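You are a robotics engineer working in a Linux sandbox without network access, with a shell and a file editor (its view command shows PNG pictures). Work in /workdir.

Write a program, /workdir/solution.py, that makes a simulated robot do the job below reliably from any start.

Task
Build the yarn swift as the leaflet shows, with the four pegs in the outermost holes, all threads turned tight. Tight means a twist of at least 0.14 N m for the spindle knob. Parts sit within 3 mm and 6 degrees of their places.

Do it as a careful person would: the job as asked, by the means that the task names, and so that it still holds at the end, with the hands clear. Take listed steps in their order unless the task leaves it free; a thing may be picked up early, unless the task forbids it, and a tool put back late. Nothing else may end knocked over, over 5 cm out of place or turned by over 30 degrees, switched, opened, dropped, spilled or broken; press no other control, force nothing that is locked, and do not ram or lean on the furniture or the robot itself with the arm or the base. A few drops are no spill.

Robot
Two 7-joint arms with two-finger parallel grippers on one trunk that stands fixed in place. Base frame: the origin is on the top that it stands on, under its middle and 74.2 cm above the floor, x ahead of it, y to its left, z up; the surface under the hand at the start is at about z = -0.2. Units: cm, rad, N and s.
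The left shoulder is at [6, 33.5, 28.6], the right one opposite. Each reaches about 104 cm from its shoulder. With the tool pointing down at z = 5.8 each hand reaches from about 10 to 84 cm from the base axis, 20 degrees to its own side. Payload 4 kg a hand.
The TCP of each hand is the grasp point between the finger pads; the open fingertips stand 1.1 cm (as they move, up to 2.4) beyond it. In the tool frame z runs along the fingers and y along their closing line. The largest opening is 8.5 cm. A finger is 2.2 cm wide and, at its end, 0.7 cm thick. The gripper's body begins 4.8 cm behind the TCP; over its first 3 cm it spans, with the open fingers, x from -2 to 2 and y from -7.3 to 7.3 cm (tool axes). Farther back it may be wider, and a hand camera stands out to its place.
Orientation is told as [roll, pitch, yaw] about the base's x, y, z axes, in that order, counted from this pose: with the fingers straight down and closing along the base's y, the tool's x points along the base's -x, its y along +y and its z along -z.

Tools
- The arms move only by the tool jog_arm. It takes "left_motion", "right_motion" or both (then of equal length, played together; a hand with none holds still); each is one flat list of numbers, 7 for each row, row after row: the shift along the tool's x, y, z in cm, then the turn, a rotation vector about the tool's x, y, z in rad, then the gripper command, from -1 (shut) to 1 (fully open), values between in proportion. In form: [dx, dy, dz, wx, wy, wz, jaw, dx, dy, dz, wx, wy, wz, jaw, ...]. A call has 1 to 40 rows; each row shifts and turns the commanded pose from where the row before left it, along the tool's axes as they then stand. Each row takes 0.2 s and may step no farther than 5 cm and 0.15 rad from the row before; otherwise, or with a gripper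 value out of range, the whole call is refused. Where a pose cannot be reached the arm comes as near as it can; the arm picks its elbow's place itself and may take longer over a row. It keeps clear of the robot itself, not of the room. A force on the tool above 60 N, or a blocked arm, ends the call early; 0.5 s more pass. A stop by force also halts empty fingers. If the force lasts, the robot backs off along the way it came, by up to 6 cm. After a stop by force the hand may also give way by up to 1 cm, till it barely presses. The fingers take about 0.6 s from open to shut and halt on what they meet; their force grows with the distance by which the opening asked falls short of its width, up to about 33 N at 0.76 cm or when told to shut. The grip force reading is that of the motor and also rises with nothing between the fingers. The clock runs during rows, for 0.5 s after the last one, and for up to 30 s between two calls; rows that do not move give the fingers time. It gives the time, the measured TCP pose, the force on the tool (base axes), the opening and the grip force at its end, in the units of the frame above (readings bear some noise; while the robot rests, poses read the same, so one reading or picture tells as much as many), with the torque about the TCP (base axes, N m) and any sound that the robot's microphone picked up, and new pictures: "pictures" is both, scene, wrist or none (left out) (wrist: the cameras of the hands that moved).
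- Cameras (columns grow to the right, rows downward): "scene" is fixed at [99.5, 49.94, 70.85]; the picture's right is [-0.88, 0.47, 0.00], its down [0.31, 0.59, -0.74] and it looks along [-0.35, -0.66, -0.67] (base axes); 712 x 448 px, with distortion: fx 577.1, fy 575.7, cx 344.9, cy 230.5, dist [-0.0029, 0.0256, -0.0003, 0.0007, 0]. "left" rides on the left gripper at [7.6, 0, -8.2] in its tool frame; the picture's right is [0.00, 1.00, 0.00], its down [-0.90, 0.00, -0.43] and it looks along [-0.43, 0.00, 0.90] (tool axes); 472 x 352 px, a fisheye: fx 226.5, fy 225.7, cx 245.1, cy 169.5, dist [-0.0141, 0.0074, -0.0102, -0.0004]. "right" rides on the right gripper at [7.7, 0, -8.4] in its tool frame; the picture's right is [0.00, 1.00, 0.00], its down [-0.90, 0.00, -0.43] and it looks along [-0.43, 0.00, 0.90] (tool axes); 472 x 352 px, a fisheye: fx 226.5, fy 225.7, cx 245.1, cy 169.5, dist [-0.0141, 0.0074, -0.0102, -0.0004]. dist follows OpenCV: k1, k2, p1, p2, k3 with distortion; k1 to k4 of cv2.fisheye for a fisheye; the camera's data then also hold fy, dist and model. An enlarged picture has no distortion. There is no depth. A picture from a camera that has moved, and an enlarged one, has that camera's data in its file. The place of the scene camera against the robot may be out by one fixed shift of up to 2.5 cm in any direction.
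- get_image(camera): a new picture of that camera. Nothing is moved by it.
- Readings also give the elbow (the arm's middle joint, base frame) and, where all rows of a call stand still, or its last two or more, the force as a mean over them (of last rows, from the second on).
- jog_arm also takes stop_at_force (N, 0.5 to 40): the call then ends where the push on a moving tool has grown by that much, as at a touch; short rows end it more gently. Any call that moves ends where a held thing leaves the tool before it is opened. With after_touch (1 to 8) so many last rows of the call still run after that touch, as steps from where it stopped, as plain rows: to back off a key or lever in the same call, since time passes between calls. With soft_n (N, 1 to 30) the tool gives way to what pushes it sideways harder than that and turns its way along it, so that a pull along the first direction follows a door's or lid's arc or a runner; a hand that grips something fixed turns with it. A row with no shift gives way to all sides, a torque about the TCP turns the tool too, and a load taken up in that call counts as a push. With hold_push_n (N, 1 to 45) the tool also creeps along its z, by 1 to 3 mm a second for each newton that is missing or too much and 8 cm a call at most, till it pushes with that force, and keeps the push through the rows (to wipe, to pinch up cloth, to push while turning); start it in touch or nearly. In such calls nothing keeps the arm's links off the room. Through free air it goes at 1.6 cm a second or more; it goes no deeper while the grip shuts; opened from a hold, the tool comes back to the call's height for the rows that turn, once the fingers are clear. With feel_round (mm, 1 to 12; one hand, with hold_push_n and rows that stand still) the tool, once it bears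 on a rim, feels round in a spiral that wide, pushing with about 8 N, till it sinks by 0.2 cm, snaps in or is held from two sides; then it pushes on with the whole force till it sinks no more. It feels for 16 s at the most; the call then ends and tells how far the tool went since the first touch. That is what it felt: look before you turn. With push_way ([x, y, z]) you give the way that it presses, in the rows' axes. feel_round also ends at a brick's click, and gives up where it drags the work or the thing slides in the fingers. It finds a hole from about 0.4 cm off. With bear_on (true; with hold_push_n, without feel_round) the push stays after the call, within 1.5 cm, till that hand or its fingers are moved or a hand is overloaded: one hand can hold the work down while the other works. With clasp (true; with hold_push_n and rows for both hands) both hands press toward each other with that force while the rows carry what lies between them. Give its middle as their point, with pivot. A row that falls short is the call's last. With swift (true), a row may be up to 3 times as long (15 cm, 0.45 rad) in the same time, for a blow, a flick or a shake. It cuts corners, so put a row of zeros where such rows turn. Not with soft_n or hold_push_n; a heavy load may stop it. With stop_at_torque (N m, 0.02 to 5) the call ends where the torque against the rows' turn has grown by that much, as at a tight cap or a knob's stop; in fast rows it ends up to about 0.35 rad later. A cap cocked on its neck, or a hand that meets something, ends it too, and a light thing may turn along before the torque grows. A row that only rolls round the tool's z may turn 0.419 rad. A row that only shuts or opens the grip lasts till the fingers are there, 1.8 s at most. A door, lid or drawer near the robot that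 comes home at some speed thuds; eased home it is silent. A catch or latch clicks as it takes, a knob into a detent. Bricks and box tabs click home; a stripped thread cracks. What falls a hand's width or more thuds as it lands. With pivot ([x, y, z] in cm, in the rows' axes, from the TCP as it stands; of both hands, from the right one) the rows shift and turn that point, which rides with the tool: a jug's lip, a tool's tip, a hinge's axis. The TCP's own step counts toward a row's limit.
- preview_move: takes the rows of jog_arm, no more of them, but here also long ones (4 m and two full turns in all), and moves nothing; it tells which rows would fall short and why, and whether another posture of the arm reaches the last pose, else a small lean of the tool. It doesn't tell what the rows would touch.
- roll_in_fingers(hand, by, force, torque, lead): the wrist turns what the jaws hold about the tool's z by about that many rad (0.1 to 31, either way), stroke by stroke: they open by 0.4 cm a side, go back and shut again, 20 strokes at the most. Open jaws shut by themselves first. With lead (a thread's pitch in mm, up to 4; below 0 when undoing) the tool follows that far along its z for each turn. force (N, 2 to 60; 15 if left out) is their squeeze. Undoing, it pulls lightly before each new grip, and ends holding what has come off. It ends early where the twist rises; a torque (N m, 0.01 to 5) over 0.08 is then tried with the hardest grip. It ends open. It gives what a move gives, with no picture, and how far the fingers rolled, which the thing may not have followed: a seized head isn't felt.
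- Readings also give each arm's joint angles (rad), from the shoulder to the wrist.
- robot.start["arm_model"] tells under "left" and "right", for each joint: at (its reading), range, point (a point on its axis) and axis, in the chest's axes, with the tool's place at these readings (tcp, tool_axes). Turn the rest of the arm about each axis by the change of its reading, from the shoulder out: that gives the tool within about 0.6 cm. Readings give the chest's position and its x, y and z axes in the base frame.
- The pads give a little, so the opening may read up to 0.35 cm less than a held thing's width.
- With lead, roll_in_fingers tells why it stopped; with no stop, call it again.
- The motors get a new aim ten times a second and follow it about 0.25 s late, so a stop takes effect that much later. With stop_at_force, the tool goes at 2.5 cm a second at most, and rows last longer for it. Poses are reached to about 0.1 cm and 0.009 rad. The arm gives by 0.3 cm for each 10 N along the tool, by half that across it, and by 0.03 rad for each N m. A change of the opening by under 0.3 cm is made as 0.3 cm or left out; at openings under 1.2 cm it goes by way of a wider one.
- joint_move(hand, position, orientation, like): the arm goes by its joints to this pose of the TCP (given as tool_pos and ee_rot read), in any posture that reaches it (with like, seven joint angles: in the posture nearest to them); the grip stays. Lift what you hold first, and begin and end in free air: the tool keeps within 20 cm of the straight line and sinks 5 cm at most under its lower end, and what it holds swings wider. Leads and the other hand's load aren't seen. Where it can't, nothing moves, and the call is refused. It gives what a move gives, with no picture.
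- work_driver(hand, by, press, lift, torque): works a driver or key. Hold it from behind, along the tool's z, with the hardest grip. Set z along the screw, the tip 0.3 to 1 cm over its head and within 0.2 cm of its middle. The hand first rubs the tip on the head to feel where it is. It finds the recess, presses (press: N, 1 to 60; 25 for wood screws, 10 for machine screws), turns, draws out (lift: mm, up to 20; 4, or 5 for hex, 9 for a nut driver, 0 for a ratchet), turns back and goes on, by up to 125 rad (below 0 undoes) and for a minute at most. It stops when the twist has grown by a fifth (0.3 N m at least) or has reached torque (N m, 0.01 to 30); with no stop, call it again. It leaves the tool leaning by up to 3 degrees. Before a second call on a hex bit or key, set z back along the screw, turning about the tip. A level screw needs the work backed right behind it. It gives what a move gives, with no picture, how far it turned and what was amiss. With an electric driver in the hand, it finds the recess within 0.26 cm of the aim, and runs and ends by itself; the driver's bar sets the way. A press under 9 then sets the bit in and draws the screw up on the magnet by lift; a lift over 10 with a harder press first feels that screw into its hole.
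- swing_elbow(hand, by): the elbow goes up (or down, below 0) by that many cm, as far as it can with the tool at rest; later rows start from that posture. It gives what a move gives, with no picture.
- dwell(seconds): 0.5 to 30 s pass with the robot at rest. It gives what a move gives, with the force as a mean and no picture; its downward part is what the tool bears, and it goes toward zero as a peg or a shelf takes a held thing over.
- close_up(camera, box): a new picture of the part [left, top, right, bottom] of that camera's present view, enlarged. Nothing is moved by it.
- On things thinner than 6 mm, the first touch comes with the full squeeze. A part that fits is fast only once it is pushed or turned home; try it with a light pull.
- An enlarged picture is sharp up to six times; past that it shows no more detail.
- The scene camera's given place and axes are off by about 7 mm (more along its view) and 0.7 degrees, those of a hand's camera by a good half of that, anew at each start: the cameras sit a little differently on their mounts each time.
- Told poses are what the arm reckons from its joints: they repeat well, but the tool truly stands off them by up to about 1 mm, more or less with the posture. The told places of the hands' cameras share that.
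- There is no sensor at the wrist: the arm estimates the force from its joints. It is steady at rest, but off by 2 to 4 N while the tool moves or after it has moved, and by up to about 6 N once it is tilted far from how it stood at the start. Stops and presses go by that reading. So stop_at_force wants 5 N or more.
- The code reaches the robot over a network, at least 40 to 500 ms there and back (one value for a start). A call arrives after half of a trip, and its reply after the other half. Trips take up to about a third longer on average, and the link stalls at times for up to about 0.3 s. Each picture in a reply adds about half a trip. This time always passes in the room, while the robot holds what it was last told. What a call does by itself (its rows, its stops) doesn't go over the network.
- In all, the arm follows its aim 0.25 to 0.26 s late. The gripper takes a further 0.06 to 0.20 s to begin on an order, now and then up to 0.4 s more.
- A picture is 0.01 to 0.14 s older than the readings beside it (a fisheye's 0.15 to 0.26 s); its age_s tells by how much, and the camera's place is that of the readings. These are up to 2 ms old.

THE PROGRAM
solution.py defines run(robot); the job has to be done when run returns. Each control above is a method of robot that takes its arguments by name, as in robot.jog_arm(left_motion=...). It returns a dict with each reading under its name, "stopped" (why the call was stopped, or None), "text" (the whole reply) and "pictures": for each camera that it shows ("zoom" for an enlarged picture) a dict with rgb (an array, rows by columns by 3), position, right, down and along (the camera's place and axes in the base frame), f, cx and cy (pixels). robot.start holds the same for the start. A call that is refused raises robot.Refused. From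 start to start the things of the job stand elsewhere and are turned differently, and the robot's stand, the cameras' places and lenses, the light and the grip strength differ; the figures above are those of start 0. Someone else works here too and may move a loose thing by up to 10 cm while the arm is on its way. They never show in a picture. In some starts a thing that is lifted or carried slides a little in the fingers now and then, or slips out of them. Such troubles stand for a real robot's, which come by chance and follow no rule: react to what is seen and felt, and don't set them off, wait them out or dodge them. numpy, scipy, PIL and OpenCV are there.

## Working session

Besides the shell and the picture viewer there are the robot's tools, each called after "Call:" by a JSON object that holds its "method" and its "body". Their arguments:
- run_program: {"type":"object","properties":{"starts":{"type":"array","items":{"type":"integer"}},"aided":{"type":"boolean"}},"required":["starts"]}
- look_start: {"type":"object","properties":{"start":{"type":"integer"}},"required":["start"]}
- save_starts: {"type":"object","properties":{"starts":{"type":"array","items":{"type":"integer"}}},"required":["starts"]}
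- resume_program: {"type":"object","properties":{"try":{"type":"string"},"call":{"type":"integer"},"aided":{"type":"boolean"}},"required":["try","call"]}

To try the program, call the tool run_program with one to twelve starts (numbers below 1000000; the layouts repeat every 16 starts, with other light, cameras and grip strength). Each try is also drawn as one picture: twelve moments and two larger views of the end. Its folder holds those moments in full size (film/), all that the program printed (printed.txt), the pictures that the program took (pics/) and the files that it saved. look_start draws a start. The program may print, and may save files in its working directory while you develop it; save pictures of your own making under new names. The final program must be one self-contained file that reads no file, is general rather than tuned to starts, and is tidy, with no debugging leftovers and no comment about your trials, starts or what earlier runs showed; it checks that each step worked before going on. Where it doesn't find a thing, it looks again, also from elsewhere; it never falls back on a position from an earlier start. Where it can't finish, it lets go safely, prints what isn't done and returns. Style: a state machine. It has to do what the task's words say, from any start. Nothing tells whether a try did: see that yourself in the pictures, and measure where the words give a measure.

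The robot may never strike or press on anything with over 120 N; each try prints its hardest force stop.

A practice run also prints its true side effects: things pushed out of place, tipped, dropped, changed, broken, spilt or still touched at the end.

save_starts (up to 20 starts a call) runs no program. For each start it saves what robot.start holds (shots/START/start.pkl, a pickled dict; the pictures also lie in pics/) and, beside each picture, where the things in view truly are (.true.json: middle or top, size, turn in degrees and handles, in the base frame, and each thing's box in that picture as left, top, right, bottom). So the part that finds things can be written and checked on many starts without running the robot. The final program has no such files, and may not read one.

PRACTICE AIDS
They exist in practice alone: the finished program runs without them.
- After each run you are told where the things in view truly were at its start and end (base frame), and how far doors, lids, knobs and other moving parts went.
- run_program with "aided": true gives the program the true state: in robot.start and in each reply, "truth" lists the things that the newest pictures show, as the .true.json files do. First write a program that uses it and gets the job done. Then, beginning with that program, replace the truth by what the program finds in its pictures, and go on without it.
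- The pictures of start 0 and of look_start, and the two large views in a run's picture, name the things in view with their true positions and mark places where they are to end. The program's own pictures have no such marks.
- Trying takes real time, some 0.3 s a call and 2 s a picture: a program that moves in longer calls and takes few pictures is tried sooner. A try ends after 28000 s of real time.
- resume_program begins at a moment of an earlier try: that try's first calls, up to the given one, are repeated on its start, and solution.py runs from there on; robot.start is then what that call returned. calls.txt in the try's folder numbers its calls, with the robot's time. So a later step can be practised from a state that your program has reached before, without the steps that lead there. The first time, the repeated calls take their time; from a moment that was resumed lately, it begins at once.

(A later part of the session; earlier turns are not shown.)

```bash
cd /workdir && cp -r src bak/src_044 && cat src/h_job.py
```

```text
# ---------------------------------------------------------------- the job

MOST_TRIES = 14
SNUG, TIGHT = 0.12, 0.22
WRIST_RANGE = 2.3


def way_out(tool):
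    """The most upward direction in which the fingers can leave a part."""
    return unit(Z - tool[2, 1] * tool[:3, 1])


class Job:
    """The state machine. Each state does one step, checks it and returns the next state.

    `name` is the part in work and `goal` the pose that it is to end in. `drift` is the motion
    from there to where the hand's camera sees that pose.
    """

    def __init__(self, robot):
        self.robot, self.crew, self.tries = robot, Crew(robot), Counter()
        self.name, self.views = "board", []
        self.bench = self.plan = self.goal = self.drift = None

    def run(self):
        state = self.survey
        while state and self.tries[self.name] < MOST_TRIES:
            try:
                self.robot.tag = f"{state.__name__} {self.name}"; note("==", len(self.robot.log), self.robot.tag); _S[len(self.robot.log)] = self.robot.tag, snapshot(self)  # dev
                state = state()
            except (Setback, self.robot.Refused) as trouble:
                print(f"{self.name}: {trouble}")
                note("SETBACK", trouble)  # dev
                self.tries[self.name] += 1
                state = self.recover
        if state:
            self.give_up()

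    # ---- states

    def survey(self):
        self.views = self.crew.survey()
        self.bench = self.crew.bench
        for peg, place in zip(PEGS, self.bench.rack_places()):
            self.bench.parts[peg] = Body(self.bench.kit["peg"], place)
        return self.take_stock

    def take_stock(self):
        self.views += [self.crew.overlook(point) for point in self.crew.lookouts()[:3]]
        for self.name in ("pale arm", "dark arm", "base", "cross foot", "collar", "bush", "knob"):
            if self.name not in self.bench.parts and not self.crew.locate(self.name, self.views):
                raise Setback("it is nowhere in sight")
        self.views = []
        return self.choose

    def choose(self):
        """Find the next part of the leaflet, or one that lies in its way."""
        self.crew.locate_swift()
        if not self.left_to_do():
            return self.review
        due = self.left_to_do()[0]
        self.name = next((name for name in self.bench.in_the_way(due) if self.tries[name] < MOST_TRIES / 3), due)
        return self.devise if self.crew.locate(self.name) else self.uncover

    def uncover(self):
        """A part that can't be seen may lie under the cross."""
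        self.tries[self.name] += 1
        self.plan = cheapest(plan_turn(self.crew.arms, self.bench, angle) for angle in (0.5, -0.5))
        if not self.plan:
            raise Setback("it is nowhere in sight")
        return self.turn_cross

    def devise(self):
        """Plan the part's move. The cross is kept as in the leaflet, unless it hinders that."""
        arms, bench, due = self.crew.arms, self.bench, self.name == self.left_to_do()[0]
        for angle in (bench.turn_home(), 0, 0.4, -0.4, 0.8, -0.8):
            turn = plan_turn(arms, bench, angle)
            move = (turn or angle == 0) and plan_for(arms, bench.with_cross_turned(angle), self.name, due)
            if move:
                self.plan = turn or move
                note("plan", self.name, round(angle, 2), self.plan.arm.side, self.plan.final, round(self.plan.cost, 1), self.plan.pick[:3, 3], self.plan.put[:3, 3])  # dev
                return self.turn_cross if turn else self.reach
        self.plan = plan_drag(arms, bench, self.name)
        if not self.plan:
            raise Setback("it can't be gripped where it is")
        return self.drag

    def turn_cross(self):
        plan, axis = self.plan, self.bench.axis
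        arm, turn = plan.arm, rotvec(plan.put @ inverse(plan.pick))
        self.hover()
        self.descend()
        arm.move(opening=0)
        arm.go(*[turn_about(axis, share * turn) @ plan.pick for share in np.linspace(0, 1, 20)], stop_at_force=10)
        arm.move(opening=plan.opening)
        self.bench.displace(self.bench.cross, turn_about(axis, turn))
        self.tries[self.name] += 1
        return self.choose

    def drag(self):
        arm, way = self.plan.arm, (self.plan.put - self.plan.pick)[:3, 3]
        self.hover()
        self.descend()
        if arm.move(shifted(arm.aim, -1.2 * Z), step=0.1, stop_at_force=5):
            note("drag", (arm.tool - self.plan.pick)[:3, 3], arm.force, way)  # dev
            arm.move(shifted(arm.aim, way), step=0.2, rest=1, hold_push_n=6)
        note("dragged", (arm.tool - self.plan.pick)[:3, 3], arm.force)  # dev
        arm.go(shifted(arm.aim, 2 * Z), step=0.4)
        self.tries[self.name] += 1
        return self.choose

    def reach(self):
        """Bring the open hand over the part, and see that it still lies there."""
        plan, body = self.plan, self.bench.parts[self.name]
        self.hover()
        turn = 0.3 / body.shape.half.max() * (isinstance(body.shape, Bar) or tilt(body.pose) > 0.2)
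        seen = fit(body, [self.arm.look()], (0.4, 0.4, 0), turn * Z, self.bench.without(self.name), pose(body.middle))
        note("reach", seen.middle - body.middle, round(seen.support, 2))  # dev
        if seen.support < 0.8 * SURE or norm(seen.middle - body.middle) > 0.5:
            raise Setback("it is no longer where it was")
        plan.pick = seen.pose @ inverse(body.pose) @ plan.pick
        self.bench.parts[self.name] = seen
        return self.grip

    def grip(self):
        arm, plan, body = self.arm, self.plan, self.bench.parts[self.name]
        self.descend()
        arm.move(opening=0)
        arm.load = self.bench.parts.pop(self.name).at(inverse(plan.pick) @ body.pose)
        self.goal, self.drift = plan.put @ arm.load.pose, pose()
        self.feel_load()
        off_goal = at_height((body.pose - self.goal)[:3, 3], 0)
        if self.name == "knob" and plan.final and norm(off_goal) < 0.5:
            self.drift = pose(off_goal)
            return self.screw_on
        arm.go(shifted(arm.aim, (0.6 - body.shape.bottom) * way_out(plan.pick)), step=0.5)
        self.feel_load()
        return self.align if plan.final else self.hand_over if overturned(body) else self.lay_down

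    def hand_over(self):
        """Pass an overturned bar to the other hand, which then has it the right way up."""
        giver, taker = sorted(self.crew.arms, key=lambda arm: arm is not self.arm)
        self.crew.travel(giver, self.plan.put)
        self.feel_load()
        giver.load = self.load_in([giver.close_up(apply(giver.tool, 5 * X), 8.0)])
        shape, back = giver.load.shape, pose(-8 * Z)
        held = max((self.held.pose @ turn for turn in symmetries(self.name, shape)), key=lambda frame: frame[0, 0])
        grip = held @ second_grip(shape)
        if not (taker.move(grip @ back, rest=1) or taker.move(grip, step=0.5, rest=2, stop_at_force=10)):
            taker.move(opening=0)
        note("taken", taker.gap, (taker.tool - grip)[:3, 3], giver.joints, taker.joints, giver.force, taker.force)  # dev
        taken = abs(taker.gap - grip_width(shape)) < 0.45
        if taken:
            giver.load, taker.load, self.crew.active = None, Body(shape, inverse(second_grip(shape))), taker
        free = giver if taken else taker
        free.move(opening=WIDE_OPEN)
        free.go(free.aim @ back, free.rest_pose())
        if taken:
            return self.replan
        self.goal = self.plan.pick @ giver.load.pose
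        return self.lay_down

    def lay_down(self):
        arm = self.arm
        self.crew.travel(arm, self.over(2.0))
        arm.load = self.load_in([arm.close_up(self.held.middle, 8.0)])
        arm.go(self.over(2.0))
        arm.move(self.over(0.0), step=0.25, stop_at_force=6)
        self.let_go()
        self.tries[self.name] += 1
        return self.choose

    def align(self):
        """Measure the held part and its seat in the same pictures, taken from either side."""
        arm, views, since_slide = self.arm, [], 0
        near_side = np.copysign(SIDESTEP, (inverse(self.over(0.0)) @ arm.aim)[1, 3])
        for side in (near_side, -near_side):
            self.crew.travel(arm, self.over(self.clearance() + 1.1) @ pose(side * Y))
            self.feel_load()
            views.append(arm.close_up([self.mouth(), self.held.place, apply(self.held.pose, arm.load.shape.top * Z)], 3.0))
            seen = self.load_in(views[-1:])
            if norm(seen.place - arm.load.place) > 0.5:
                arm.load, since_slide = seen, len(views) - 1
        arm.load, self.drift = self.load_in(views[since_slide:]), self.drift_in(views)
        if arm.strain(self.over(self.clearance())) == np.inf:
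            raise Setback("it has slid too far in the fingers")
        return self.enter

    def enter(self):
        """Start the part on the spindle or in its hole, and see that nothing was pushed aside by that."""
        arm, before = self.arm, self.arm.load
        touch = self.clearance() - before.shape.half[2] * (isinstance(before.shape, Bar) and before.shape.notch < 0)
        arm.go(self.over(self.clearance() + 1.0), step=2.0)
        arm.go(self.over(touch + 0.5), step=1.0)
        arm.move(self.over(touch - 0.9), step=0.15, stop_at_force=6)
        self.feel_load()
        depth = touch - self.height()
        note("enter depth", round(depth, 2), (arm.tool - self.over(0))[:2, 3], arm.force)  # dev
        if self.name == "knob":
            return self.screw_on if depth > 0.2 else self.lift_off
        views = [arm.close_up([self.mouth(), self.held.middle], 4.0)]
        seen = self.load_in(views)
        depth -= norm(seen.place - before.place)
        if self.name in PEGS:
            host = self.bench.host(self.name, self.goal).at(self.drift)
            depth += (fit(host, views, (0.1, 0.1, 0.6), 0, self.bench.without(*ARMS)).place - host.place)[2]
        note("net depth", round(depth, 2))  # dev
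        if depth > 0.45:
            return self.lower
        arm.load = seen
        return self.lift_off

    def lower(self):
        for _ in range(2):
            self.arm.move(self.over(0.0 if self.name in PEGS else -0.15), step=0.25, stop_at_force=7)
            self.feel_load()
            note("lower", (self.arm.tool - self.over(0))[:3, 3], self.arm.force)  # dev
            if self.height() < 0.6:
                self.let_go()
                return self.check
        return self.lift_off

    def lift_off(self):
        """The part didn't go on: take it off for another try."""
        self.arm.go(shifted(self.arm.aim, (self.clearance() + 1.2 - self.height()) * Z), step=0.8)
        if self.tries[self.name] % 3 == 2:
            raise Setback("it doesn't go on in this grip")
        self.tries[self.name] += 1
        return self.align

    def screw_on(self):
        """Turn the knob down stroke by stroke, until it has twice stood up to a twist."""
        arm, axis, torque = self.arm, self.mouth(), 0.0
        place, wound_up = at_height(axis, self.over(0.0)[2, 3]), bearing(axis - arm.shoulder) + WRIST_RANGE
        self.bench.parts["knob"], arm.load = arm.load.at(self.goal), None
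        for _ in range(40):
            snug = torque > SNUG
            if not snug:
                arm.screw(axis, arm.twist(arm.aim) + WRIST_RANGE, 0.135, stop_at_torque=0.19)
            arm.screw(axis, 0.13, 0.04)
            # The torque reading has an offset, which shows once the fingers are open.
            torque = arm.steady_torque()
            note("stroke", round(arm.twist(arm.aim), 2), round(arm.roll, 2), arm.tool[:3, 3] - place, arm.gap)  # dev
            arm.move(opening=self.plan.opening)
            torque -= arm.steady_torque()
            note("torque", round(torque, 2))  # dev
            if snug and torque > TIGHT:
                self.crew.locate_swift()
                self.goal = self.bench.parts["knob"].pose = self.bench.seats("knob")[0]
                return self.check
            # While the wrist has room the pads go back into the same flutes, else it winds back.
            room = arm.twist(arm.aim) + WRIST_RANGE + 0.7 * (torque > SNUG)
            grip = tool_pose(place, split(arm.aim)[0] if room > 0.3 else wound_up)
            # Bearing down has left the commanded pose too low, so that is set right at a height.
            arm.move(shifted(arm.aim, 1.2 * Z), shifted(grip, 1.2 * Z), rest=1)
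            arm.aim = arm.tool
            arm.go(grip)
            arm.move(opening=0)
            if arm.gap < grip_width(self.bench.kit["knob"]) - 0.6:
                raise Setback("it is no longer on the spindle")
        raise Setback("it doesn't get tight")

    def check(self):
        """See that the part sits in its place."""
        bench, name, body = self.bench, self.name, self.bench.parts[self.name]
        views = self.crew.close_ups(body)
        seen = seat = body.at(self.host_in(views).pose @ self.goal)
        for doubt in (0.7, 0.15):
            seen = fit(seen, views, (0.05, 0.05, doubt), 0.03 * doubt * Z, bench.without(name))
        note("check", seen.middle - seat.middle, round(colour_match(kind_of(name), seen, views), 2), round(seen.support, 2))  # dev
        if seen.support * colour_match(kind_of(name), seen, views) < 0.7 * SURE:
            raise Setback("it isn't in its place")
        if seen.place[2] > max(seat.place[2], body.place[2]) + 0.3:
            bench.parts[name] = seen
            raise Setback("it doesn't sit right")
        bench.fitted.append(name)
        return self.choose

    def recover(self):
        """Take stock of the hand after a setback."""
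        arm = self.arm
        if arm.load and self.holding():
            return self.replan
        if arm.load:
            over_seat = self.plan.final and norm((self.held.pose - self.goal)[:2, 3]) < 0.6
            if not over_seat:
                self.goal = shifted(self.held.pose, (self.bench.board.place[2] - self.held.skin[:, 2].min()) * Z)
            self.let_go()
            return self.check if over_seat and self.name != "knob" else self.choose
        if arm.opening == 0:
            arm.move(opening=self.plan.opening)
        arm.untangle()
        return self.survey if not self.bench else self.take_stock if self.views else self.choose

    def replan(self):
        """Find a new way for a part that is still held: to its place or, for a new grip, aside."""
        arm, bench, name = self.arm, self.bench, self.name
        self.crew.locate_swift()
        persist = self.plan.final and self.tries[name] % 3 > 0
        for final in (True,) * persist + (False,) + (True,) * self.plan.final:
            for goal in bench.seats(name) if final else bench.lay_bys(name):
                ends = [goal @ turn for turn in symmetries(name, arm.load.shape)]
                _, best, opening = best_stance(arm, [shifted(end, 0.25 * Z) for end in ends], inverse(arm.load.pose),
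                                               bench.relief(), self.width, leeway(final))
                if best is not None:
                    self.goal, self.drift, self.plan.final, self.plan.opening = ends[best], pose(), final, opening
                    return self.align if final else self.lay_down
        return self.set_down

    def set_down(self):
        """Put the part on whatever is under it."""
        self.arm.move(shifted(self.arm.aim, -20 * Z), step=0.5, stop_at_force=6)
        self.goal = self.held.pose
        self.let_go()
        return self.choose

    def review(self):
        """See that the cross stands as in the leaflet, and that all pegs are still in it."""
        bench = self.bench
        self.name, self.plan = "cross", plan_turn(self.crew.arms, bench, bench.turn_home())
        if self.plan and self.tries[self.name] < 2:
            return self.turn_cross
        for name in PEGS:
            seat = bench.parts[name]
            seen = measure("peg", seat, self.crew.close_ups(seat), bench.around(name), (0.5, 0.15))
            if seen.support < 0.7 * SURE or norm(seen.middle - seat.middle) > 1.5:
                bench.fitted.remove(name)
                raise Setback(f"{name} has come out")
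        return self.finish

    def finish(self):
        self.crew.travel(self.arm, self.arm.rest_pose())
        print("The swift is built.")
        return None

    def give_up(self):
        """Say what is left, put down what is held and take the hand away."""
        arm, troubles = self.arm, suppress(Setback, self.robot.Refused)
        print("Not done: " + ", ".join(self.left_to_do() or ["the last check"]))
        with troubles:
            if arm.load and self.holding():
                self.plan.final = False
                self.replan()()
        with troubles:
            if arm.load and self.holding():
                self.set_down()
            arm.move(opening=max(arm.opening, arm.gap + 1.5))
            arm.move(shifted(arm.aim, max(0, 26 - arm.aim[2, 3]) * Z))

    # ---- what the states share

    @property
    def arm(self):
        return self.crew.active

    @property
    def held(self):
        """The held part in the base frame."""
        return self.arm.load.at(self.arm.tool @ self.arm.load.pose)

    @property
    def width(self):
        """The held part's width between the pads."""
        return grip_width(self.arm.load.shape, self.arm.load.pose[1, :3])

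    def left_to_do(self):
        return [name for name in (*STACK, *PEGS) if not self.bench or name not in self.bench.fitted]

    def hover(self):
        """Bring the open hand over the plan's first pose."""
        plan = self.plan
        hand = np.vstack([*hand_skin(WIDE_OPEN), *hand_skin(plan.opening)])
        rise = self.bench.relief().lift(apply(plan.pick, hand), 2.0, 1.6)
        self.crew.travel(plan.arm, shifted(plan.pick, rise * way_out(plan.pick)))

    def descend(self):
        arm, pick, up = self.arm, self.plan.pick, way_out(self.plan.pick)
        arm.go(shifted(pick, (arm.aim - pick)[:3, 3] @ up * up), opening=self.plan.opening)
        arm.move(pick, step=0.5, rest=3, stop_at_force=10)
        if norm((arm.tool - pick)[:3, 3]) > 0.4:
            raise Setback("the fingers didn't get down to it")

    def over(self, height):
        """The tool's pose with the held part that high over its goal."""
        return shifted(self.drift @ self.goal @ inverse(self.arm.load.pose), height * Z)

    def height(self):
        return (self.arm.tool - self.over(0.0))[2, 3]

    def mouth(self):
        """Where the part has to go on or in: the spindle's tip, or the top of a peg's hole."""
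        tip = apply(self.bench.parts["base"].pose, self.bench.kit["spindle"].top * Z)
        return apply(self.drift, self.goal[:3, 3] if self.name in PEGS else tip)

    def clearance(self):
        """How high over its goal the held part is clear of that."""
        return self.mouth()[2] - self.arm.load.at(self.drift @ self.goal).skin[:, 2].min()

    def holding(self):
        return -0.45 < self.arm.gap - self.width < 0.9

    def feel_load(self):
        if not self.holding():
            raise Setback("it isn't in the fingers")

    def let_go(self):
        self.arm.move(opening=max(self.plan.opening, self.arm.gap + 0.7, 2 * self.arm.load.shape.half[1] + 0.5))
        self.bench.parts[self.name], self.arm.load = self.arm.load.at(self.goal), None

    def load_in(self, views):
        """The held part as the views show it. It can slide along the pads and turn between them."""
        before, views = self.arm.load, [view.in_hand() for view in views]
        down = unit(0.05 * Z - self.arm.tool[2, :3] * (1, 0, 1))
        fingers, pinch = finger_bodies(self.width + 0.06), pose(1.5 * Z, swing(Z, down))

        def settle(start, sideways, downward):
            load = fit(start, views, (sideways, 0.1, downward), (0.01, downward / 4, 0.01), fingers, pinch)
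            return fit(load, views, (0.15, 0.1, 0.15), (0.01, 0.04, 0.01), fingers, pinch)

        found = [settle(before, *doubts) for doubts in ((0.15, 0.15), (0.02, 0.6), (0.6, 0.6))]
        if likeliest(found).support < SURE:
            found += [settle(before.at(pinch @ pose((x, 0, z), turn * Y) @ inverse(pinch) @ before.pose), 0.4, 0.4)
                      for x, z, turn in product((-1, 0, 1), (0, 1), (-0.4, -0.2, 0, 0.2, 0.4))]
        load = max(found, key=lambda body: body.support / (1 + 0.3 * min(norm(body.middle - before.middle), 1)))
        note("load", load.place - before.place, rotvec(load.pose @ inverse(before.pose)), round(load.support, 2))  # dev
        return load if load.support > 0.7 * SURE else before

    def host_in(self, views):
        """What the part goes onto, as one body whose pose is how the views show it to have moved."""
        host, about = self.bench.host(self.name, self.goal), pose(self.mouth())
        others = [body for body in self.bench.without() if body not in host.shape.bodies]
        for doubt in (0.5, 0.15):
            host = fit(host, views, (doubt, doubt, 0.2), doubt / 15 * Z, others, host.pose @ about)
        note("host", apply(host.pose, about[:3, 3]) - about[:3, 3], rotvec(host.pose), round(host.support, 2))  # dev
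        if host.support < 0.7 * SURE:
            raise Setback("its seat isn't where it was")
        return host

    def drift_in(self, views):
        """How far the views show the goal to be from where it was thought to be."""
        bench, host = self.bench, self.host_in(views)
        if self.name in PEGS:
            return host.pose
        spindle = Body(bench.kit["spindle"], host.pose @ bench.parts["base"].pose)
        axis = fit(spindle, views, 0.06, 0, [host]).place
        note("tip", axis - spindle.place)  # dev
        drift = shifted(host.pose, axis - spindle.place)
        if self.name != "pale arm":
            return drift
        dark = fit(bench.joined(["dark arm"]).at(drift), views, 0.15, 0.03 * Z, about=pose(axis))
        note("dark", rotvec(dark.pose @ inverse(drift)), round(dark.support, 2))  # dev
        if dark.support < 0.8 * SURE:
            raise Setback("the dark arm has turned")
        return turn_about(axis, rotvec(dark.pose @ inverse(drift))) @ drift


def run(robot):
    Job(robot).run()
```

```bash
cd /workdir && cat src/a_head.py src/e_arm.py
```

```text
"""Build the yarn swift of the leaflet.

Order: cross foot, spacer bush, dark arm, pale arm, collar, knob, four pegs.

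The hand cameras are calibrated on the board's felt. Parts are found in views from
above and measured by fitting their edges, both where they lie and in the fingers.
Lengths are in cm, angles in rad; a pose is a 4 x 4 matrix in the base frame.
"""
from collections import Counter
from contextlib import suppress
from copy import copy
from dataclasses import dataclass
from functools import cached_property, lru_cache
from itertools import combinations, product

import cv2
import numpy as np
from numpy.linalg import inv as inverse
from scipy import fft
from scipy.optimize import least_squares
from scipy.spatial.transform import Rotation


class Setback(Exception):
    """A step did not work out."""


def note(*words): print(*words, file=open('notes.txt', 'a'))  # dev
# ---------------------------------------------------------------- geometry

X, Y, Z = np.eye(3)


def pose(place=(0, 0, 0), turn=(0, 0, 0)):
    """A pose from a place and a rotation vector or matrix."""
    out = np.eye(4)
    out[:3, :3] = turn if np.ndim(turn) == 2 else cv2.Rodrigues(np.array(turn, float))[0]
    out[:3, 3] = place
    return out


def apply(frame, points):
    return points @ frame[:3, :3].T + frame[:3, 3]


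def shifted(frame, by):
    return pose(by) @ frame


def turn_about(point, turn):
    return pose(point, turn) @ pose(-point)


def rotvec(frame):
    return Rotation.from_matrix(frame[:3, :3]).as_rotvec()


def norm(v):
    return np.sqrt(v @ v if v.ndim == 1 else np.einsum("...i,...i", v, v))


def unit(v):
    return v / (norm(v)[..., None] + 1e-12)


def compass(angle):
    return np.stack([np.cos(angle), np.sin(angle), np.zeros_like(angle)], -1)


def bearing(v):
    return np.arctan2(v[1], v[0])


def wrap(angle, period=2 * np.pi):
    return (angle + period / 2) % period - period / 2


def swing(a, b):
    """The shortest rotation vector that takes direction a to direction b."""
    axis = a[[1, 2, 0]] * b[[2, 0, 1]] - a[[2, 0, 1]] * b[[1, 2, 0]]
    return unit(axis) * np.arctan2(norm(axis), a @ b)


def tilt(frame):
    return np.arccos(np.clip(frame[2, 2], -1, 1))


def at_height(place, z):
    return np.array([place[0], place[1], z], float)


def tool_pose(place, heading, lean=0.0):
    """The camera side faces `heading`; the fingers lean that way from straight down."""
    ahead = compass(heading)
    x = np.cos(lean) * ahead + np.sin(lean) * Z
    z = np.sin(lean) * ahead - np.cos(lean) * Z
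    return pose(place, np.column_stack([x, np.cross(z, x), z]))


# ---------------------------------------------------------------- arms

WIDE_OPEN = 8.5
UPPER_ARM, FOREARM, WRIST = 42.1, 31.45, 31.0
REACH = UPPER_ARM + FOREARM - 1.2
LOWEST_ELBOW = 36.5
FINGER_TINT = (0.06, 0.1)


def split(tool):
    """A tool's attitude as the heading of its camera side and a swing from straight down."""
    lean = swing(-Z, tool[:3, 2])
    return bearing(pose(turn=-lean)[:3, :3] @ tool[:3, 0]), lean


def blend(a, b, share):
    step = inverse(a) @ b
    return a @ pose(share * step[:3, 3], share * rotvec(step))


class Arm:
    """One arm with its gripper and camera.

    `aim` is the commanded pose, `tool` the read one, `load` the held part in the tool's frame.
    """

    def __init__(self, robot, side):
        self.robot, self.side = robot, side
        self.sign = 1 if side == "left" else -1
        start = robot.start
        first_joint, second_joint = start["arm_model"][side]["point"][:2]
        self.shoulder = at_height(first_joint, second_joint[2]) + start["chest position"]
        self.opening, self.fix, self.load, self.cast = WIDE_OPEN, np.eye(4), None, np.zeros(3)
        self.read(start)
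        self.aim = self.tool
        self.first_view = self.view_of(start["pictures"][side])
        self.mount = inverse(self.tool) @ self.first_view.told
        fingers = np.vstack([body.core for body in finger_bodies(self.gap)[2:]])
        self.cast[1:] = self.first_view.colour_at(apply(self.tool, fingers))[1:] - FINGER_TINT

    def read(self, reply):
        reading = lambda name: np.array(reply[f"{self.side}_{name}"])
        turn = Rotation.from_euler("xyz", reading("ee_rot")).as_matrix() @ np.diag([-1, 1, -1])
        self.tool = pose(reading("tool_pos"), turn)
        self.gap, self.moment = float(reading("finger_gap")), reading("moment")
        self.force = reading("force")  # dev
        self.joints, self.elbow = reading("joint angles"), reading("elbow")
        self.roll = -self.sign * self.joints[6]
        return reply

    def twist(self, tool):
        """About the last joint's angle; it is zero with the camera away from the shoulder."""
        wrist = apply(tool, -WRIST * Z) - self.shoulder
        return wrap(split(tool)[0] - bearing(wrist))

    def strain(self, tool, leeway=0.0):
        """How awkward a pose is, with leeway to either side and above; infinite where it is out of reach."""
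        wrist = apply(tool, -WRIST * Z) - self.shoulder
        stretch = norm(wrist + np.copysign(leeway, wrist @ tool[:3, 1]) * tool[:3, 1] + 2 * leeway * Z)
        twist, across = abs(self.twist(tool)), -self.sign * tool[1, 3]
        if not 30 < stretch < REACH or twist > 2.4 or across > 32:
            return np.inf
        elbow = self.highest_elbow(tool)
        bend = norm(swing(self.shoulder + wrist - elbow, tool[:3, 2]))
        if bend > 1.95 or elbow[2] < LOWEST_ELBOW:
            return np.inf
        excess = np.maximum([stretch - 66, 0.4 - bend, across - 15, LOWEST_ELBOW + 8 - elbow[2]], 0)
        return 0.1 * twist ** 2 + excess @ (excess[0] / 30, 3, 0.05, excess[3] / 6)

    def highest_elbow(self, tool):
        wrist = apply(tool, -WRIST * Z) - self.shoulder
        cosine = (UPPER_ARM ** 2 + wrist @ wrist - FOREARM ** 2) / (2 * UPPER_ARM * norm(wrist))
        slope = np.arcsin(unit(wrist)[2]) + np.arccos(min(cosine, 1))
        return self.shoulder + UPPER_ARM * (np.cos(slope) * compass(bearing(wrist)) + np.sin(slope) * Z)

    def route(self, start, goals, step=4.5):
        """Poses a row apart that lead through the goals, without winding the wrist over its stop."""
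        poses, twist = [start], self.twist(start)
        if start is self.aim:
            twist = self.roll + wrap(twist - self.roll)
        for goal in goals:
            origin = poses[-1]
            (heading, lean), (last_heading, last_lean) = split(origin), split(goal)
            turn = self.twist(goal) - twist
            twist += turn
            turn += wrap(last_heading - heading - turn)
            shift = goal[:3, 3] - origin[:3, 3]
            rows = int(max(norm(shift) / step, np.hypot(turn, norm(last_lean - lean)) / 0.14)) + 1
            while True:
                leg = [pose(origin[:3, 3] + k * shift, lean + k * (last_lean - lean))
                       @ tool_pose((0, 0, 0), heading + k * turn) for k in np.linspace(0, 1, rows + 1)]
                if max(norm(rotvec(inverse(a) @ b)) for a, b in zip(leg, leg[1:])) < 0.149:
                    break
                rows += 1
            poses += leg[1:]
        return poses[1:]

    def move(self, *goals, step=4.5, opening=None, rest=0, **options):
        """Go through the goals. Returns why the robot stopped early, or None."""
        poses = self.route(self.aim, goals, step)
        poses += [poses[-1] if poses else self.aim] * rest
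        return self.follow(poses or [self.aim], opening, **options)

    def go(self, *goals, **options):
        """A move that has to arrive."""
        stopped = self.move(*goals, rest=1, **options)
        if stopped:
            raise Setback(stopped)

    def follow(self, poses, opening=None, **options):
        if opening is not None:
            self.opening = np.clip(opening, 0, WIDE_OPEN)
        for first in range(0, len(poses), 40):
            path = [self.aim] + poses[first:first + 40]
            steps = [inverse(a) @ b for a, b in zip(path, path[1:])]
            rows = [[*s[:3, 3], *rotvec(s), 2 * self.opening / WIDE_OPEN - 1] for s in steps]
            motion = {f"{self.side}_motion": np.round(rows, 6).ravel().tolist()}
            stopped = self.read(self.robot.jog_arm(**motion, **options))["stopped"]
            if stopped:
                self.aim = self.tool
                return stopped
            short = norm((path[-1] - self.tool)[:3, 3])
            self.aim = blend(path[-1], self.tool, 0.3 if short < 0.5 else 1.0)
            if short > 1.5:
                return "the arm fell short"
        return None

    def screw(self, axis, by, pace, **options):
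        """Turn clockwise about an upright axis by `pace` a row. Bearing down keeps the work from turning along."""
        angles = np.r_[0, 0, np.arange(0, by, pace)]
        self.move(*[turn_about(axis, -angle * Z) @ self.aim for angle in angles], rest=1, hold_push_n=13, **options)

    def steady_torque(self):
        self.read(self.robot.dwell(seconds=1.0))
        self.aim = self.tool
        return self.moment[2]

    def cruise(self, poses):
        """A long move in free air. A low elbow is raised on the way, to keep it off the leaflet."""
        legs = 1 if self.highest_elbow(poses[-1])[2] > LOWEST_ELBOW + 18 else len(poses) // 9 + 1
        for leg in np.array_split(poses, legs):
            self.go(*leg)
            room = self.highest_elbow(self.tool)[2] - self.elbow[2]
            if self.elbow[2] - room < LOWEST_ELBOW + 10 and room > 1.2:
                self.read(self.robot.swing_elbow(hand=self.side, by=float(room)))
                note("elbow", self.side, round(room, 1), self.elbow, self.highest_elbow(self.tool), (self.tool - self.aim)[:3, 3])  # dev

    def untangle(self):
        """Bring a shoulder that has turned over back to its usual posture, high in free air."""
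        if self.joints[1] > 0.05 and abs(self.joints[2]) < 1.3:
            return
        self.go(shifted(self.aim, max(0, 33 - self.aim[2, 3]) * Z))
        self.read(self.robot.joint_move(hand=self.side, position=[50, 30 * self.sign, 33], orientation=[0, 0, np.pi],
                                        like=[0, 0.4, 0, 1.4, 0, 1.3, 0]))
        self.aim = self.tool

    def hull(self):
        """Points all over the hand, opened wide if it is empty, and all over its load as it may sag."""
        points = list(hand_skin(round(self.gap)))
        if not self.load:
            return np.vstack([*points, *hand_skin(WIDE_OPEN)])
        skin, up = self.load.skin, self.tool[2, :3]
        return np.vstack([*points, skin, skin - np.outer(0.5 + 0.2 * norm(np.cross(skin, up)), up)])

    def view_of(self, picture):
        return View(picture, self.fix, self.tool, self.gap, self.load, self.cast)

    def look(self):
        return self.view_of(self.robot.get_image(camera=self.side)["pictures"][self.side])

    def close_up(self, points, margin):
        """An enlarged picture that takes in the points and a margin (cm) round them."""
        eye = self.tool @ self.mount @ self.fix
        points = np.reshape(points, (-1, 3))
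        pixels, _ = self.first_view.project(apply(self.first_view.pose @ inverse(eye), points))
        size = np.array(self.first_view.rgb.shape[1::-1])
        rim = margin * self.first_view.focal[0] / norm(points - eye[:3, 3]).min()
        half = np.clip(np.ptp(pixels, axis=0).max() / 2 + rim, 40, 140)
        middle = np.clip((pixels.min(0) + pixels.max(0)) / 2, half, size - half)
        box = np.r_[middle - half, middle + half].astype(int).tolist()
        return self.view_of(self.robot.close_up(camera=self.side, box=box)["pictures"]["zoom"])

    def viewpoint(self, point, distance, twist, lean):
        """A tool pose from which the camera looks at the point, drawn in until it is in reach."""
        tool = tool_pose(point, bearing(point - self.shoulder) + twist, lean)
        tool = shifted(tool, point - apply(tool @ self.mount, distance * Z))
        for _ in range(40):
            wrist = apply(tool, -WRIST * Z) - self.shoulder
            if norm(wrist) < REACH - 3:
                break
            tool = shifted(tool, -compass(bearing(wrist)))
        return tool

    def rest_pose(self):
        return tool_pose(self.shoulder + (40, 17 * self.sign, 7), -0.6 * self.sign)
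```

```bash
cd /workdir && cat src/f_bench.py
```

```text
# ---------------------------------------------------------------- the bench

# The leaflet: height of each part's seat on the spindle (at scale 1) and its turn against the base.
STACK = {"cross foot": (0.0, np.pi / 2), "bush": (2.0, 0), "dark arm": (4.8, np.pi / 4),
         "pale arm": (4.8, 3 * np.pi / 4), "collar": (6.8, 0), "knob": (8.0, 0)}
PEGS = ("peg 1", "peg 2", "peg 3", "peg 4")
ARMS = ("dark arm", "pale arm")
ROOM = (4.0, 2.4, 1.2)
ROOM_TO_TURN_OVER = ROOM + (11.0,)


def kind_of(name):
    return "peg" if name in PEGS else name


class Relief:
    """Heights of all that is on the board.

    Slopes stand for the leaflet behind it and for things beyond its ends; `spare` sets them back.
    """

    CELL = 0.2
    CORNER = np.array([-80, -50])

    def __init__(self, board, bodies, spare=(0, 0)):
        self.frame, self.widened = inverse(board.pose), {}
        x, y = np.meshgrid(*[np.arange(low, -low, self.CELL, dtype=np.float32) for low in self.CORNER])
        behind = np.sign(self.frame[1, 3]) * y - board.shape.half[1] - 2.5 - spare[1]
        beyond = np.abs(x) - board.shape.half[0] - 6 - spare[0]
        self.heights = np.float32(np.maximum(np.clip(2.3 * behind, 0, 29), np.clip(beyond, 0, 15)) - 0.9)
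        skins = [apply(self.frame, solid.skin) for body in bodies for solid in body.solids()]
        for skin in sorted(skins, key=lambda points: points[:, 2].max()):
            cv2.fillConvexPoly(self.heights, cv2.convexHull(self.cells(skin)), skin[:, 2].max())

    def cells(self, points):
        cells = np.round((points[:, :2] - self.CORNER) / self.CELL).astype(np.int32)
        return np.clip(cells, 0, np.int32(self.heights.shape[::-1]) - 1)

    def lift(self, points, beside, above):
        """How far the points must rise to be that far beside or above everything."""
        if beside not in self.widened:
            size = 2 * round(beside / self.CELL) + 1
            self.widened[beside] = cv2.dilate(self.heights, cv2.getStructuringElement(cv2.MORPH_ELLIPSE, (size, size)))
        points = apply(self.frame, points)
        cols, rows = self.cells(points).T
        return np.max(self.widened[beside][rows, cols] + above - points[:, 2])


class Bench:
    """What is known of the board and the parts. `fitted` names those that are built in."""

    def __init__(self, board, scale):
        self.board, self.scale, self.kit = board, scale, kit(scale)
        self.table = Body(Block(scale, 200, 200, -20, -1), board.pose)
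        self.parts, self.fitted = {}, ["base"]

    @property
    def axis(self):
        return self.parts["base"].place

    @property
    def cross(self):
        """The fitted parts that turn round the spindle."""
        return [name for name in self.fitted if name in ARMS + PEGS]

    def without(self, *names):
        return [self.board] + [body for name, body in self.parts.items() if name not in names]

    def around(self, name):
        """What may hide or bear a part, and doesn't move with it."""
        return [self.table] + self.without(name, *(self.fitted if name in self.fitted else ()))

    def relief(self, name=None):
        """The relief, if need be without a part. Where that lies off the board, the table is clear."""
        if name not in self.parts:
            return Relief(self.board, self.without())
        frame = inverse(self.board.pose)
        x, y, _ = apply(frame, self.parts[name].middle)
        out = np.array([abs(x), y * np.sign(frame[1, 3])]) - self.board.shape.half[:2]
        return Relief(self.board, self.without(name), np.maximum(out + 2, 0))

    def ground_under(self, points):
        """The points of the table, the felt or the rack that lie under these."""
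        local = apply(inverse(self.board.pose), points)
        local[..., 2] = -self.scale
        for block in self.board.shape.bodies:
            over = np.all(np.abs(local - block.middle)[..., :2] < block.shape.half[:2], axis=-1)
            local[..., 2] = np.where(over, block.shape.top, local[..., 2])
        return apply(self.board.pose, local)

    def ground(self, name, middle, *half_size):
        """A grid of the points on which a part may rest."""
        seat = self.scale * STACK[name][0] if name in self.cross[:2] else 0
        return self.ground_under(grid(pose(middle, self.board.pose[:3, :3]), *half_size, 0.25)) + seat * Z

    def settled(self, body):
        """A part that seems nearly level is level, and one nearly on the ground is on it."""
        up = body.pose[:3, 2]
        if abs(up[2]) < 0.99:
            return body
        body = body.turned(swing(up, np.sign(up[2]) * Z))
        sink = self.ground_under(body.middle)[2] - body.skin[:, 2].min()
        return body.at(shifted(body.pose, sink * (abs(sink) < 0.3) * Z))

    def joined(self, names):
        return Body(Group(*[self.parts[name] for name in names]), pose())

    def displace(self, names, motion):
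        for name in names:
            self.parts[name] = self.parts[name].at(motion @ self.parts[name].pose)

    def with_cross_turned(self, angle):
        bench = copy(self)
        bench.parts = dict(self.parts)
        bench.displace(self.cross, turn_about(self.axis, angle * Z))
        return bench

    def turn_home(self):
        """The angle by which the cross has to turn to stand as in the leaflet."""
        return wrap(rotvec(self.as_in_leaflet("dark arm").pose @ inverse(self.parts["dark arm"].pose))[2], np.pi)

    def under_cross(self, name):
        cross = Relief(self.board, [self.parts[part] for part in self.cross], (99, 99))
        return cross.lift(self.parts[name].skin, 1.0, 0) > 2.5

    def host(self, name, seat):
        """What a part's seat belongs to: an arm for a peg, else the swift as far as it is built."""
        if name in PEGS:
            return self.joined([min(ARMS, key=lambda arm: self.parts[arm].distance(seat[None, :3, 3])[0])])
        return self.joined([other for other in self.fitted if other != name])

    def rack_places(self):
        return [self.board.pose @ pose(self.scale * np.array([37.25, y, 2])) for y in (10.5, 3.5, -3.5, -10.5)]

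    def seats(self, name):
        """The poses in which a part may be fitted; of the pegs' holes, the farthest from the rack first."""
        if name in PEGS:
            holes = [self.parts[arm].pose @ pose(self.scale * np.array([x, 0, 2])) for arm in ARMS for x in (18, -18)]
            taken = [self.parts[peg].place for peg in PEGS if peg in self.fitted and peg != name]
            holes = [hole for hole in holes if all(norm(hole[:3, 3] - place) > 8 for place in taken)]
            return sorted(holes, key=lambda hole: hole[:3, 3] @ self.board.pose[:3, 0])
        if name == "pale arm":
            return [self.parts["dark arm"].pose @ pose(turn=np.pi / 2 * Z)]
        return [self.as_in_leaflet(name).pose]

    def as_in_leaflet(self, name):
        height, turn = STACK[name]
        return Body(self.kit[name], self.parts["base"].pose @ pose(self.scale * height * Z, turn * Z))

    def in_the_way(self, name):
        """Loose parts that lie where this one goes, or so near that they could not be gripped afterwards."""
        if not isinstance(self.kit[kind_of(name)], Bar):
            return []
        seated = self.as_in_leaflet(name)
        relief, room = Relief(self.board, [seated], (99, 99)), 3.4 + 0.7 * STACK[name][0]
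        return [other for other in STACK if other != name and other not in self.fitted and
                max(relief.lift(self.parts[other].skin, 2.2, 0) * (name == "cross foot"),
                    relief.lift(self.parts[other].place[None], room, 0)) > 1]

    def lay_bys(self, name):
        """Poses on free felt between the arms: first upright, then lying in various directions."""
        shape, board = self.kit[kind_of(name)], self.board
        spots = grid(board.pose, *(board.shape.half[:2] - (10, 3.5)), 1).reshape(-1, 3)
        spots = spots[np.argsort(norm(spots - (board.place[0] - 2, 0, 0)))]
        yaws = np.arange(0, 2 * np.pi, np.pi / 4) + bearing(board.pose[:3, 0])
        if isinstance(shape, Bar):
            attitudes = [(0, yaw) for yaw in yaws[:4]]
        else:
            attitudes = [(0, 0)] * (name not in PEGS) + [(np.pi / 2, yaw) for yaw in yaws]
        swift = [self.as_in_leaflet(bar) for bar in ("cross foot",) + ARMS * (name in ("collar", "knob"))]
        relief, later = self.relief(name), Relief(board, swift, (99, 99))

        def first_free(spots):
            for (roll, yaw), room in product(attitudes, ROOM_TO_TURN_OVER if name == "knob" else ROOM):
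                body = resting(shape, pose(turn=yaw * Z)[:3, :3] @ pose(turn=roll * X)[:3, :3])
                skin = body.skin
                for spot in spots:
                    if relief.lift(skin + spot, room, 0) < 0.1 and later.lift(skin + spot, 2.2 * len(swift), 0) < 0.1:
                        yield shifted(body.pose, spot)
                        break

        beyond_cross = spots[norm(spots - self.axis) > 23] if name == "pale arm" else ()
        return list(first_free(beyond_cross)) or list(first_free(spots))


# ---------------------------------------------------------------- planning

LEANS = (0.0, 0.15, 0.35, 0.55, 0.8, -0.3, -0.55, -0.8, 1.0, -1.0, 1.3, -1.3, 1.57, -1.57, 2.35, -2.35)
SIDESTEP = 4.0
BEST_LEAN = {"collar": 0.15, "knob": 0.0}


@dataclass
class Plan:
    """The tool poses at which to pick a part and to put it, in its final place or aside."""
    cost: float
    arm: Arm
    pick: np.ndarray
    put: np.ndarray
    opening: float
    final: bool = False


def grip_width(shape, across=Y):
    if isinstance(shape, Bar):
        return 2 * shape.half[np.argmax(np.abs(across))]
    return 2 * (shape.radius - shape.distance(np.array([shape.radius * X + shape.top / 2 * Z]))[0])


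def pinches(name, shape, final):
    """Where a part may be taken, the best place first."""
    if isinstance(shape, Bar):
        return [shape.middle - offset * X for offset in (0.0, 3.9, 6.0, 9.0)[final:]]
    return [share * shape.top * Z for share in ((0.38, 0.5, 0.65) if name in PEGS else (0.5,))]


@lru_cache(maxsize=None)
def grips(name, shape, final):
    """Tool poses in a part's frame, with their costs, in series from deep to shallow."""
    leans, shifts = ((0.0,), (0.0,)) if final and name == "knob" else (LEANS, (0.0, 0.5, -0.5))
    places, width, found = pinches(name, shape, final), grip_width(shape), []

    def spares_head(grip):
        """Pads or knuckles that pinch a peg's head can't hold its neck."""
        head = apply(inverse(grip), 0.885 * shape.top * Z)
        return abs(head[0]) > 1.75 and apply(grip, hand_skin(width)[0])[:, 2].max() < 0.8 * shape.top

    for lean, place, shift in product(leans, places, shifts):
        cost = 2 * abs(lean - BEST_LEAN.get(kind_of(name), 0.35)) + 0.4 * (norm(place - places[0]) + abs(shift))
        series = [(cost + 3 * (0.8 - depth) ** 2, tool_pose(place, 0, lean) @ pose((shift, 0, depth - fingertip(width))))
                  for depth in np.arange(0.8, -0.35, -0.1)]
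        found.append([(cost, grip) for cost, grip in series if name not in PEGS or spares_head(grip)])
    return sorted(filter(None, found), key=lambda series: series[0][0])


def symmetries(name, shape):
    """The turns that leave a part as it was."""
    spins = [pose(turn=2 * np.pi * k * Z) for k in np.linspace(0, 1, 2 if isinstance(shape, Bar) else 24, False)]
    if name in ("bush", "collar"):
        spins += [pose(shape.top * Z, np.pi * X) @ spin for spin in spins]
    return spins


def leeway(final):
    """The room to move that the arm needs round a pose: it looks at a final place from either side."""
    return SIDESTEP if final else 1.0


def crowding(relief, tool, width):
    """The cost of having the hand at a pose, and the opening that there is room for."""
    fingers, _ = hand_skin(width)
    if relief.lift(apply(tool, fingers), 0.2, 0.24) < 0:
        for cost, play, beside in ((0.0, 1.6, 1.0), (0.4, 1.6, 0.4), (1.5, 0.7, 0.2)):
            fingers, rest = (apply(tool, points) for points in hand_skin(width + play))
            if relief.lift(fingers, beside, 0.24) < 0 and relief.lift(rest, 1.2, 0.9) < 0:
                return cost, width + play
    return np.inf, None


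def best_stance(arm, frames, grip, relief, width, leeway=0.0):
    """Of a part's like poses, the one that suits a grip best: cost, that pose's number, opening."""
    best = np.inf, None, None
    for number, frame in enumerate(frames):
        tool = frame @ grip
        if tool[2, 2] < -0.5:
            cost = arm.strain(tool, leeway) + 2 * abs(tool[2, 1]) + 0.5 * (1 + tool[2, 2])
            if cost < best[0]:
                extra, opening = crowding(relief, tool, width)
                if cost + extra < best[0]:
                    best = cost + extra, number, opening
    return best


def cheapest(plans):
    return min((plan for plan in plans if plan and plan.cost < np.inf), key=lambda plan: plan.cost, default=None)


def plan_move(arms, relief, name, body, goals, final):
    """The best way to bring a part to one of the goals in one grip, or None."""
    turns, width, plans = symmetries(name, body.shape), grip_width(body.shape), []
    starts, ends = [body.pose @ turn for turn in turns], [goal @ turn for goal in goals for turn in turns]

    def attempt(arm, cost, grip):
        pick_cost, pick, opening = best_stance(arm, starts, grip, relief, width)
        put_cost, put, room = best_stance(arm, ends * (pick is not None), grip, relief, width, leeway(final))
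        if put is None:
            return None
        return Plan(cost + pick_cost + put_cost, arm, starts[pick] @ grip, ends[put] @ grip, min(opening, room), final)

    for series, arm in product(grips(name, body.shape, final), arms):
        if any(plan.cost < series[0][0] for plan in plans):
            break
        if attempt(arm, *series[-1]):
            plans.append(next(filter(None, (attempt(arm, *grip) for grip in series))))
    return cheapest(plans)


def overturned(body):
    """Whether it is a bar on its side or back."""
    return isinstance(body.shape, Bar) and tilt(body.pose) > 0.9


def second_grip(shape):
    """The tool pose, in a bar's frame, at which one hand takes it from the other."""
    return tool_pose(shape.middle - 5 * X + (fingertip(grip_width(shape)) - 0.6) * Z, 0)


def plan_hand_over(arms, relief, name, body):
    """A plan to hold an overturned bar out between the hands, with its top towards the free one."""
    shape, hand, plans = body.shape, np.vstack(hand_skin(WIDE_OPEN)), []
    starts, second = [body.pose @ turn for turn in symmetries(name, shape)], second_grip(shape)
    for (giver, taker), angle, lean, depth in product((arms, arms[::-1]), (np.pi / 2, np.pi), LEANS[:6], (0.6, 0.2, -0.2)):
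        roll = -giver.sign * angle * X
        grip = turn_about(shape.middle, roll) @ tool_pose(shape.middle + 5 * X, 0, lean)
        width = grip_width(shape, grip[:3, 1])
        grip = grip @ pose((depth - fingertip(width)) * Z)
        cost, pick, opening = best_stance(giver, starts, grip, relief, width)
        other_hand = apply(inverse(grip) @ second, hand)
        if pick is None or any(box_distance(other_hand, *box).min() < 2 for box in hand_boxes(WIDE_OPEN)):
            continue
        hull = np.vstack([shape.skin, apply(grip, hand), apply(second, hand)])
        for ahead in (45, 50, 55, 60):
            held = pose(ahead * X, -roll / 2)
            held = shifted(held, max(22, relief.lift(apply(held, hull), 4.0, 4.0)) * Z)
            effort = giver.strain(held @ grip, 4.0) + taker.strain(held @ second, 4.0) + held[2, 3] / 5
            plans.append(Plan(cost + abs(lean) - depth + effort, giver, starts[pick] @ grip, held @ grip, opening))
    return cheapest(plans)


def plan_for(arms, bench, name, due):
    """A plan to fit a part or, where it isn't due or one grip won't do, to lay it down better. Else None."""
    if bench.under_cross(name):
        return None
    body, relief = bench.parts[name], bench.relief(name)
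    if overturned(body):
        return plan_hand_over(arms, relief, name, body)
    seats = bench.seats(name)[:1] if due else [bench.as_in_leaflet(name).pose]

    def plan(start, goals, final=False):
        return plan_move(arms, relief, name, body.at(start), goals, final)

    def by_lay_by(turns):
        lay_bys, options = bench.lay_bys(name), []
        upright = [lay_by for lay_by in lay_bys if tilt(lay_by) < 0.1]
        for lay_by in lay_bys:
            if options and tilt(lay_by) > 0.1 and upright:
                break
            onward = plan(lay_by, seats, True) or tilt(lay_by) > 0.1 and plan(lay_by, upright)
            for turn in turns if onward else ():
                found = plan(body.turned(turn).pose, [shifted(lay_by, norm(turn) * body.shape.half[1] * Z)])
                if found:
                    found.cost += onward.cost + 3 * norm(turn) ** 0.3
                    options.append(found)
        return cheapest(options)

    # A part at the end of the arms' reach is gripped as if it leaned less away from them, or even
    # towards them; it settles when let go.
    up, slanting = body.pose[:3, 2], 0.1 < tilt(body.pose) < 0.7
    straighter = [share * swing(up, Z) for share in ((0, 0.5, 0.75, 1.0) if slanting else (0,))]
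    nearer = [swing(up, unit(Z - lean * X)) for lean in (0.06, 0.12, 0.2, 0.3) if tilt(body.pose) + lean < 0.48]
    return due and plan(body.pose, seats, True) or by_lay_by(straighter) or nearer and by_lay_by(nearer) or None


def plan_turn(arms, bench, angle):
    """A plan to turn the cross by one of its arms, if that is worth it and nothing is in its way."""
    if not bench.cross or abs(angle) < 0.06:
        return None
    turns = [turn_about(bench.axis, share * angle * Z) for share in np.linspace(0, 1, 31)]
    skin, loose, plans = bench.joined(bench.cross).skin, bench.without(*bench.fitted), []
    room = [distance_to(loose, apply(turn, skin)).min() for turn in turns]
    if min(room) < min(room[0], 0.4):
        return None
    for name in bench.cross[:2]:
        bar, width = bench.parts[name], grip_width(bench.kit[name])
        before, after = bench.relief(name), bench.with_cross_turned(angle).relief(name)
        for arm, offset, heading in product(arms, (9, -9), (0, np.pi)):
            pick = bar.pose @ tool_pose(bar.shape.middle + offset * X + (fingertip(width) - 0.5) * Z, heading)
            (pick_cost, opening), (put_cost, _) = crowding(before, pick, width), crowding(after, turns[-1] @ pick, width)
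            strain = sum(arm.strain(turn @ pick, leeway(False)) for turn in turns[::15])
            plans.append(Plan(pick_cost + put_cost + strain, arm, pick, turns[-1] @ pick, opening))
    return cheapest(plans)


def plan_drag(arms, bench, name):
    """A plan to roll or draw a part a little into the open, with the shut fingers on top of it."""
    body, relief, plans = bench.parts[name], bench.relief(name), []
    ways, edges = compass(np.arange(16) * np.pi / 8), body.edges(body.middle + 30 * Z)[:, :3]
    blocked = [sum(relief.lift(body.skin + far * way, 0, 0) > 0.5 for far in (0.5, 1, 1.5, 2, 3)) for way in ways]
    way = unit(unit(at_height(bench.board.place - body.middle, 0)) - blocked @ ways)
    top = edges[np.argmax(edges[:, 2] - 0.05 * norm(edges - body.middle))]
    place = top + 0.5 * unit(at_height(body.middle - top, 0)) + (fingertip(0) + 0.5) * Z
    for arm, heading in product(arms, (bearing(way), bearing(-way))):
        pick = tool_pose(place, heading)
        put = shifted(pick, 2 * way)
        plans.append(Plan(sum(arm.strain(tool) + crowding(relief, tool, 0)[0] for tool in (pick, put)), arm, pick, put, 0))
    return cheapest(plans)
```

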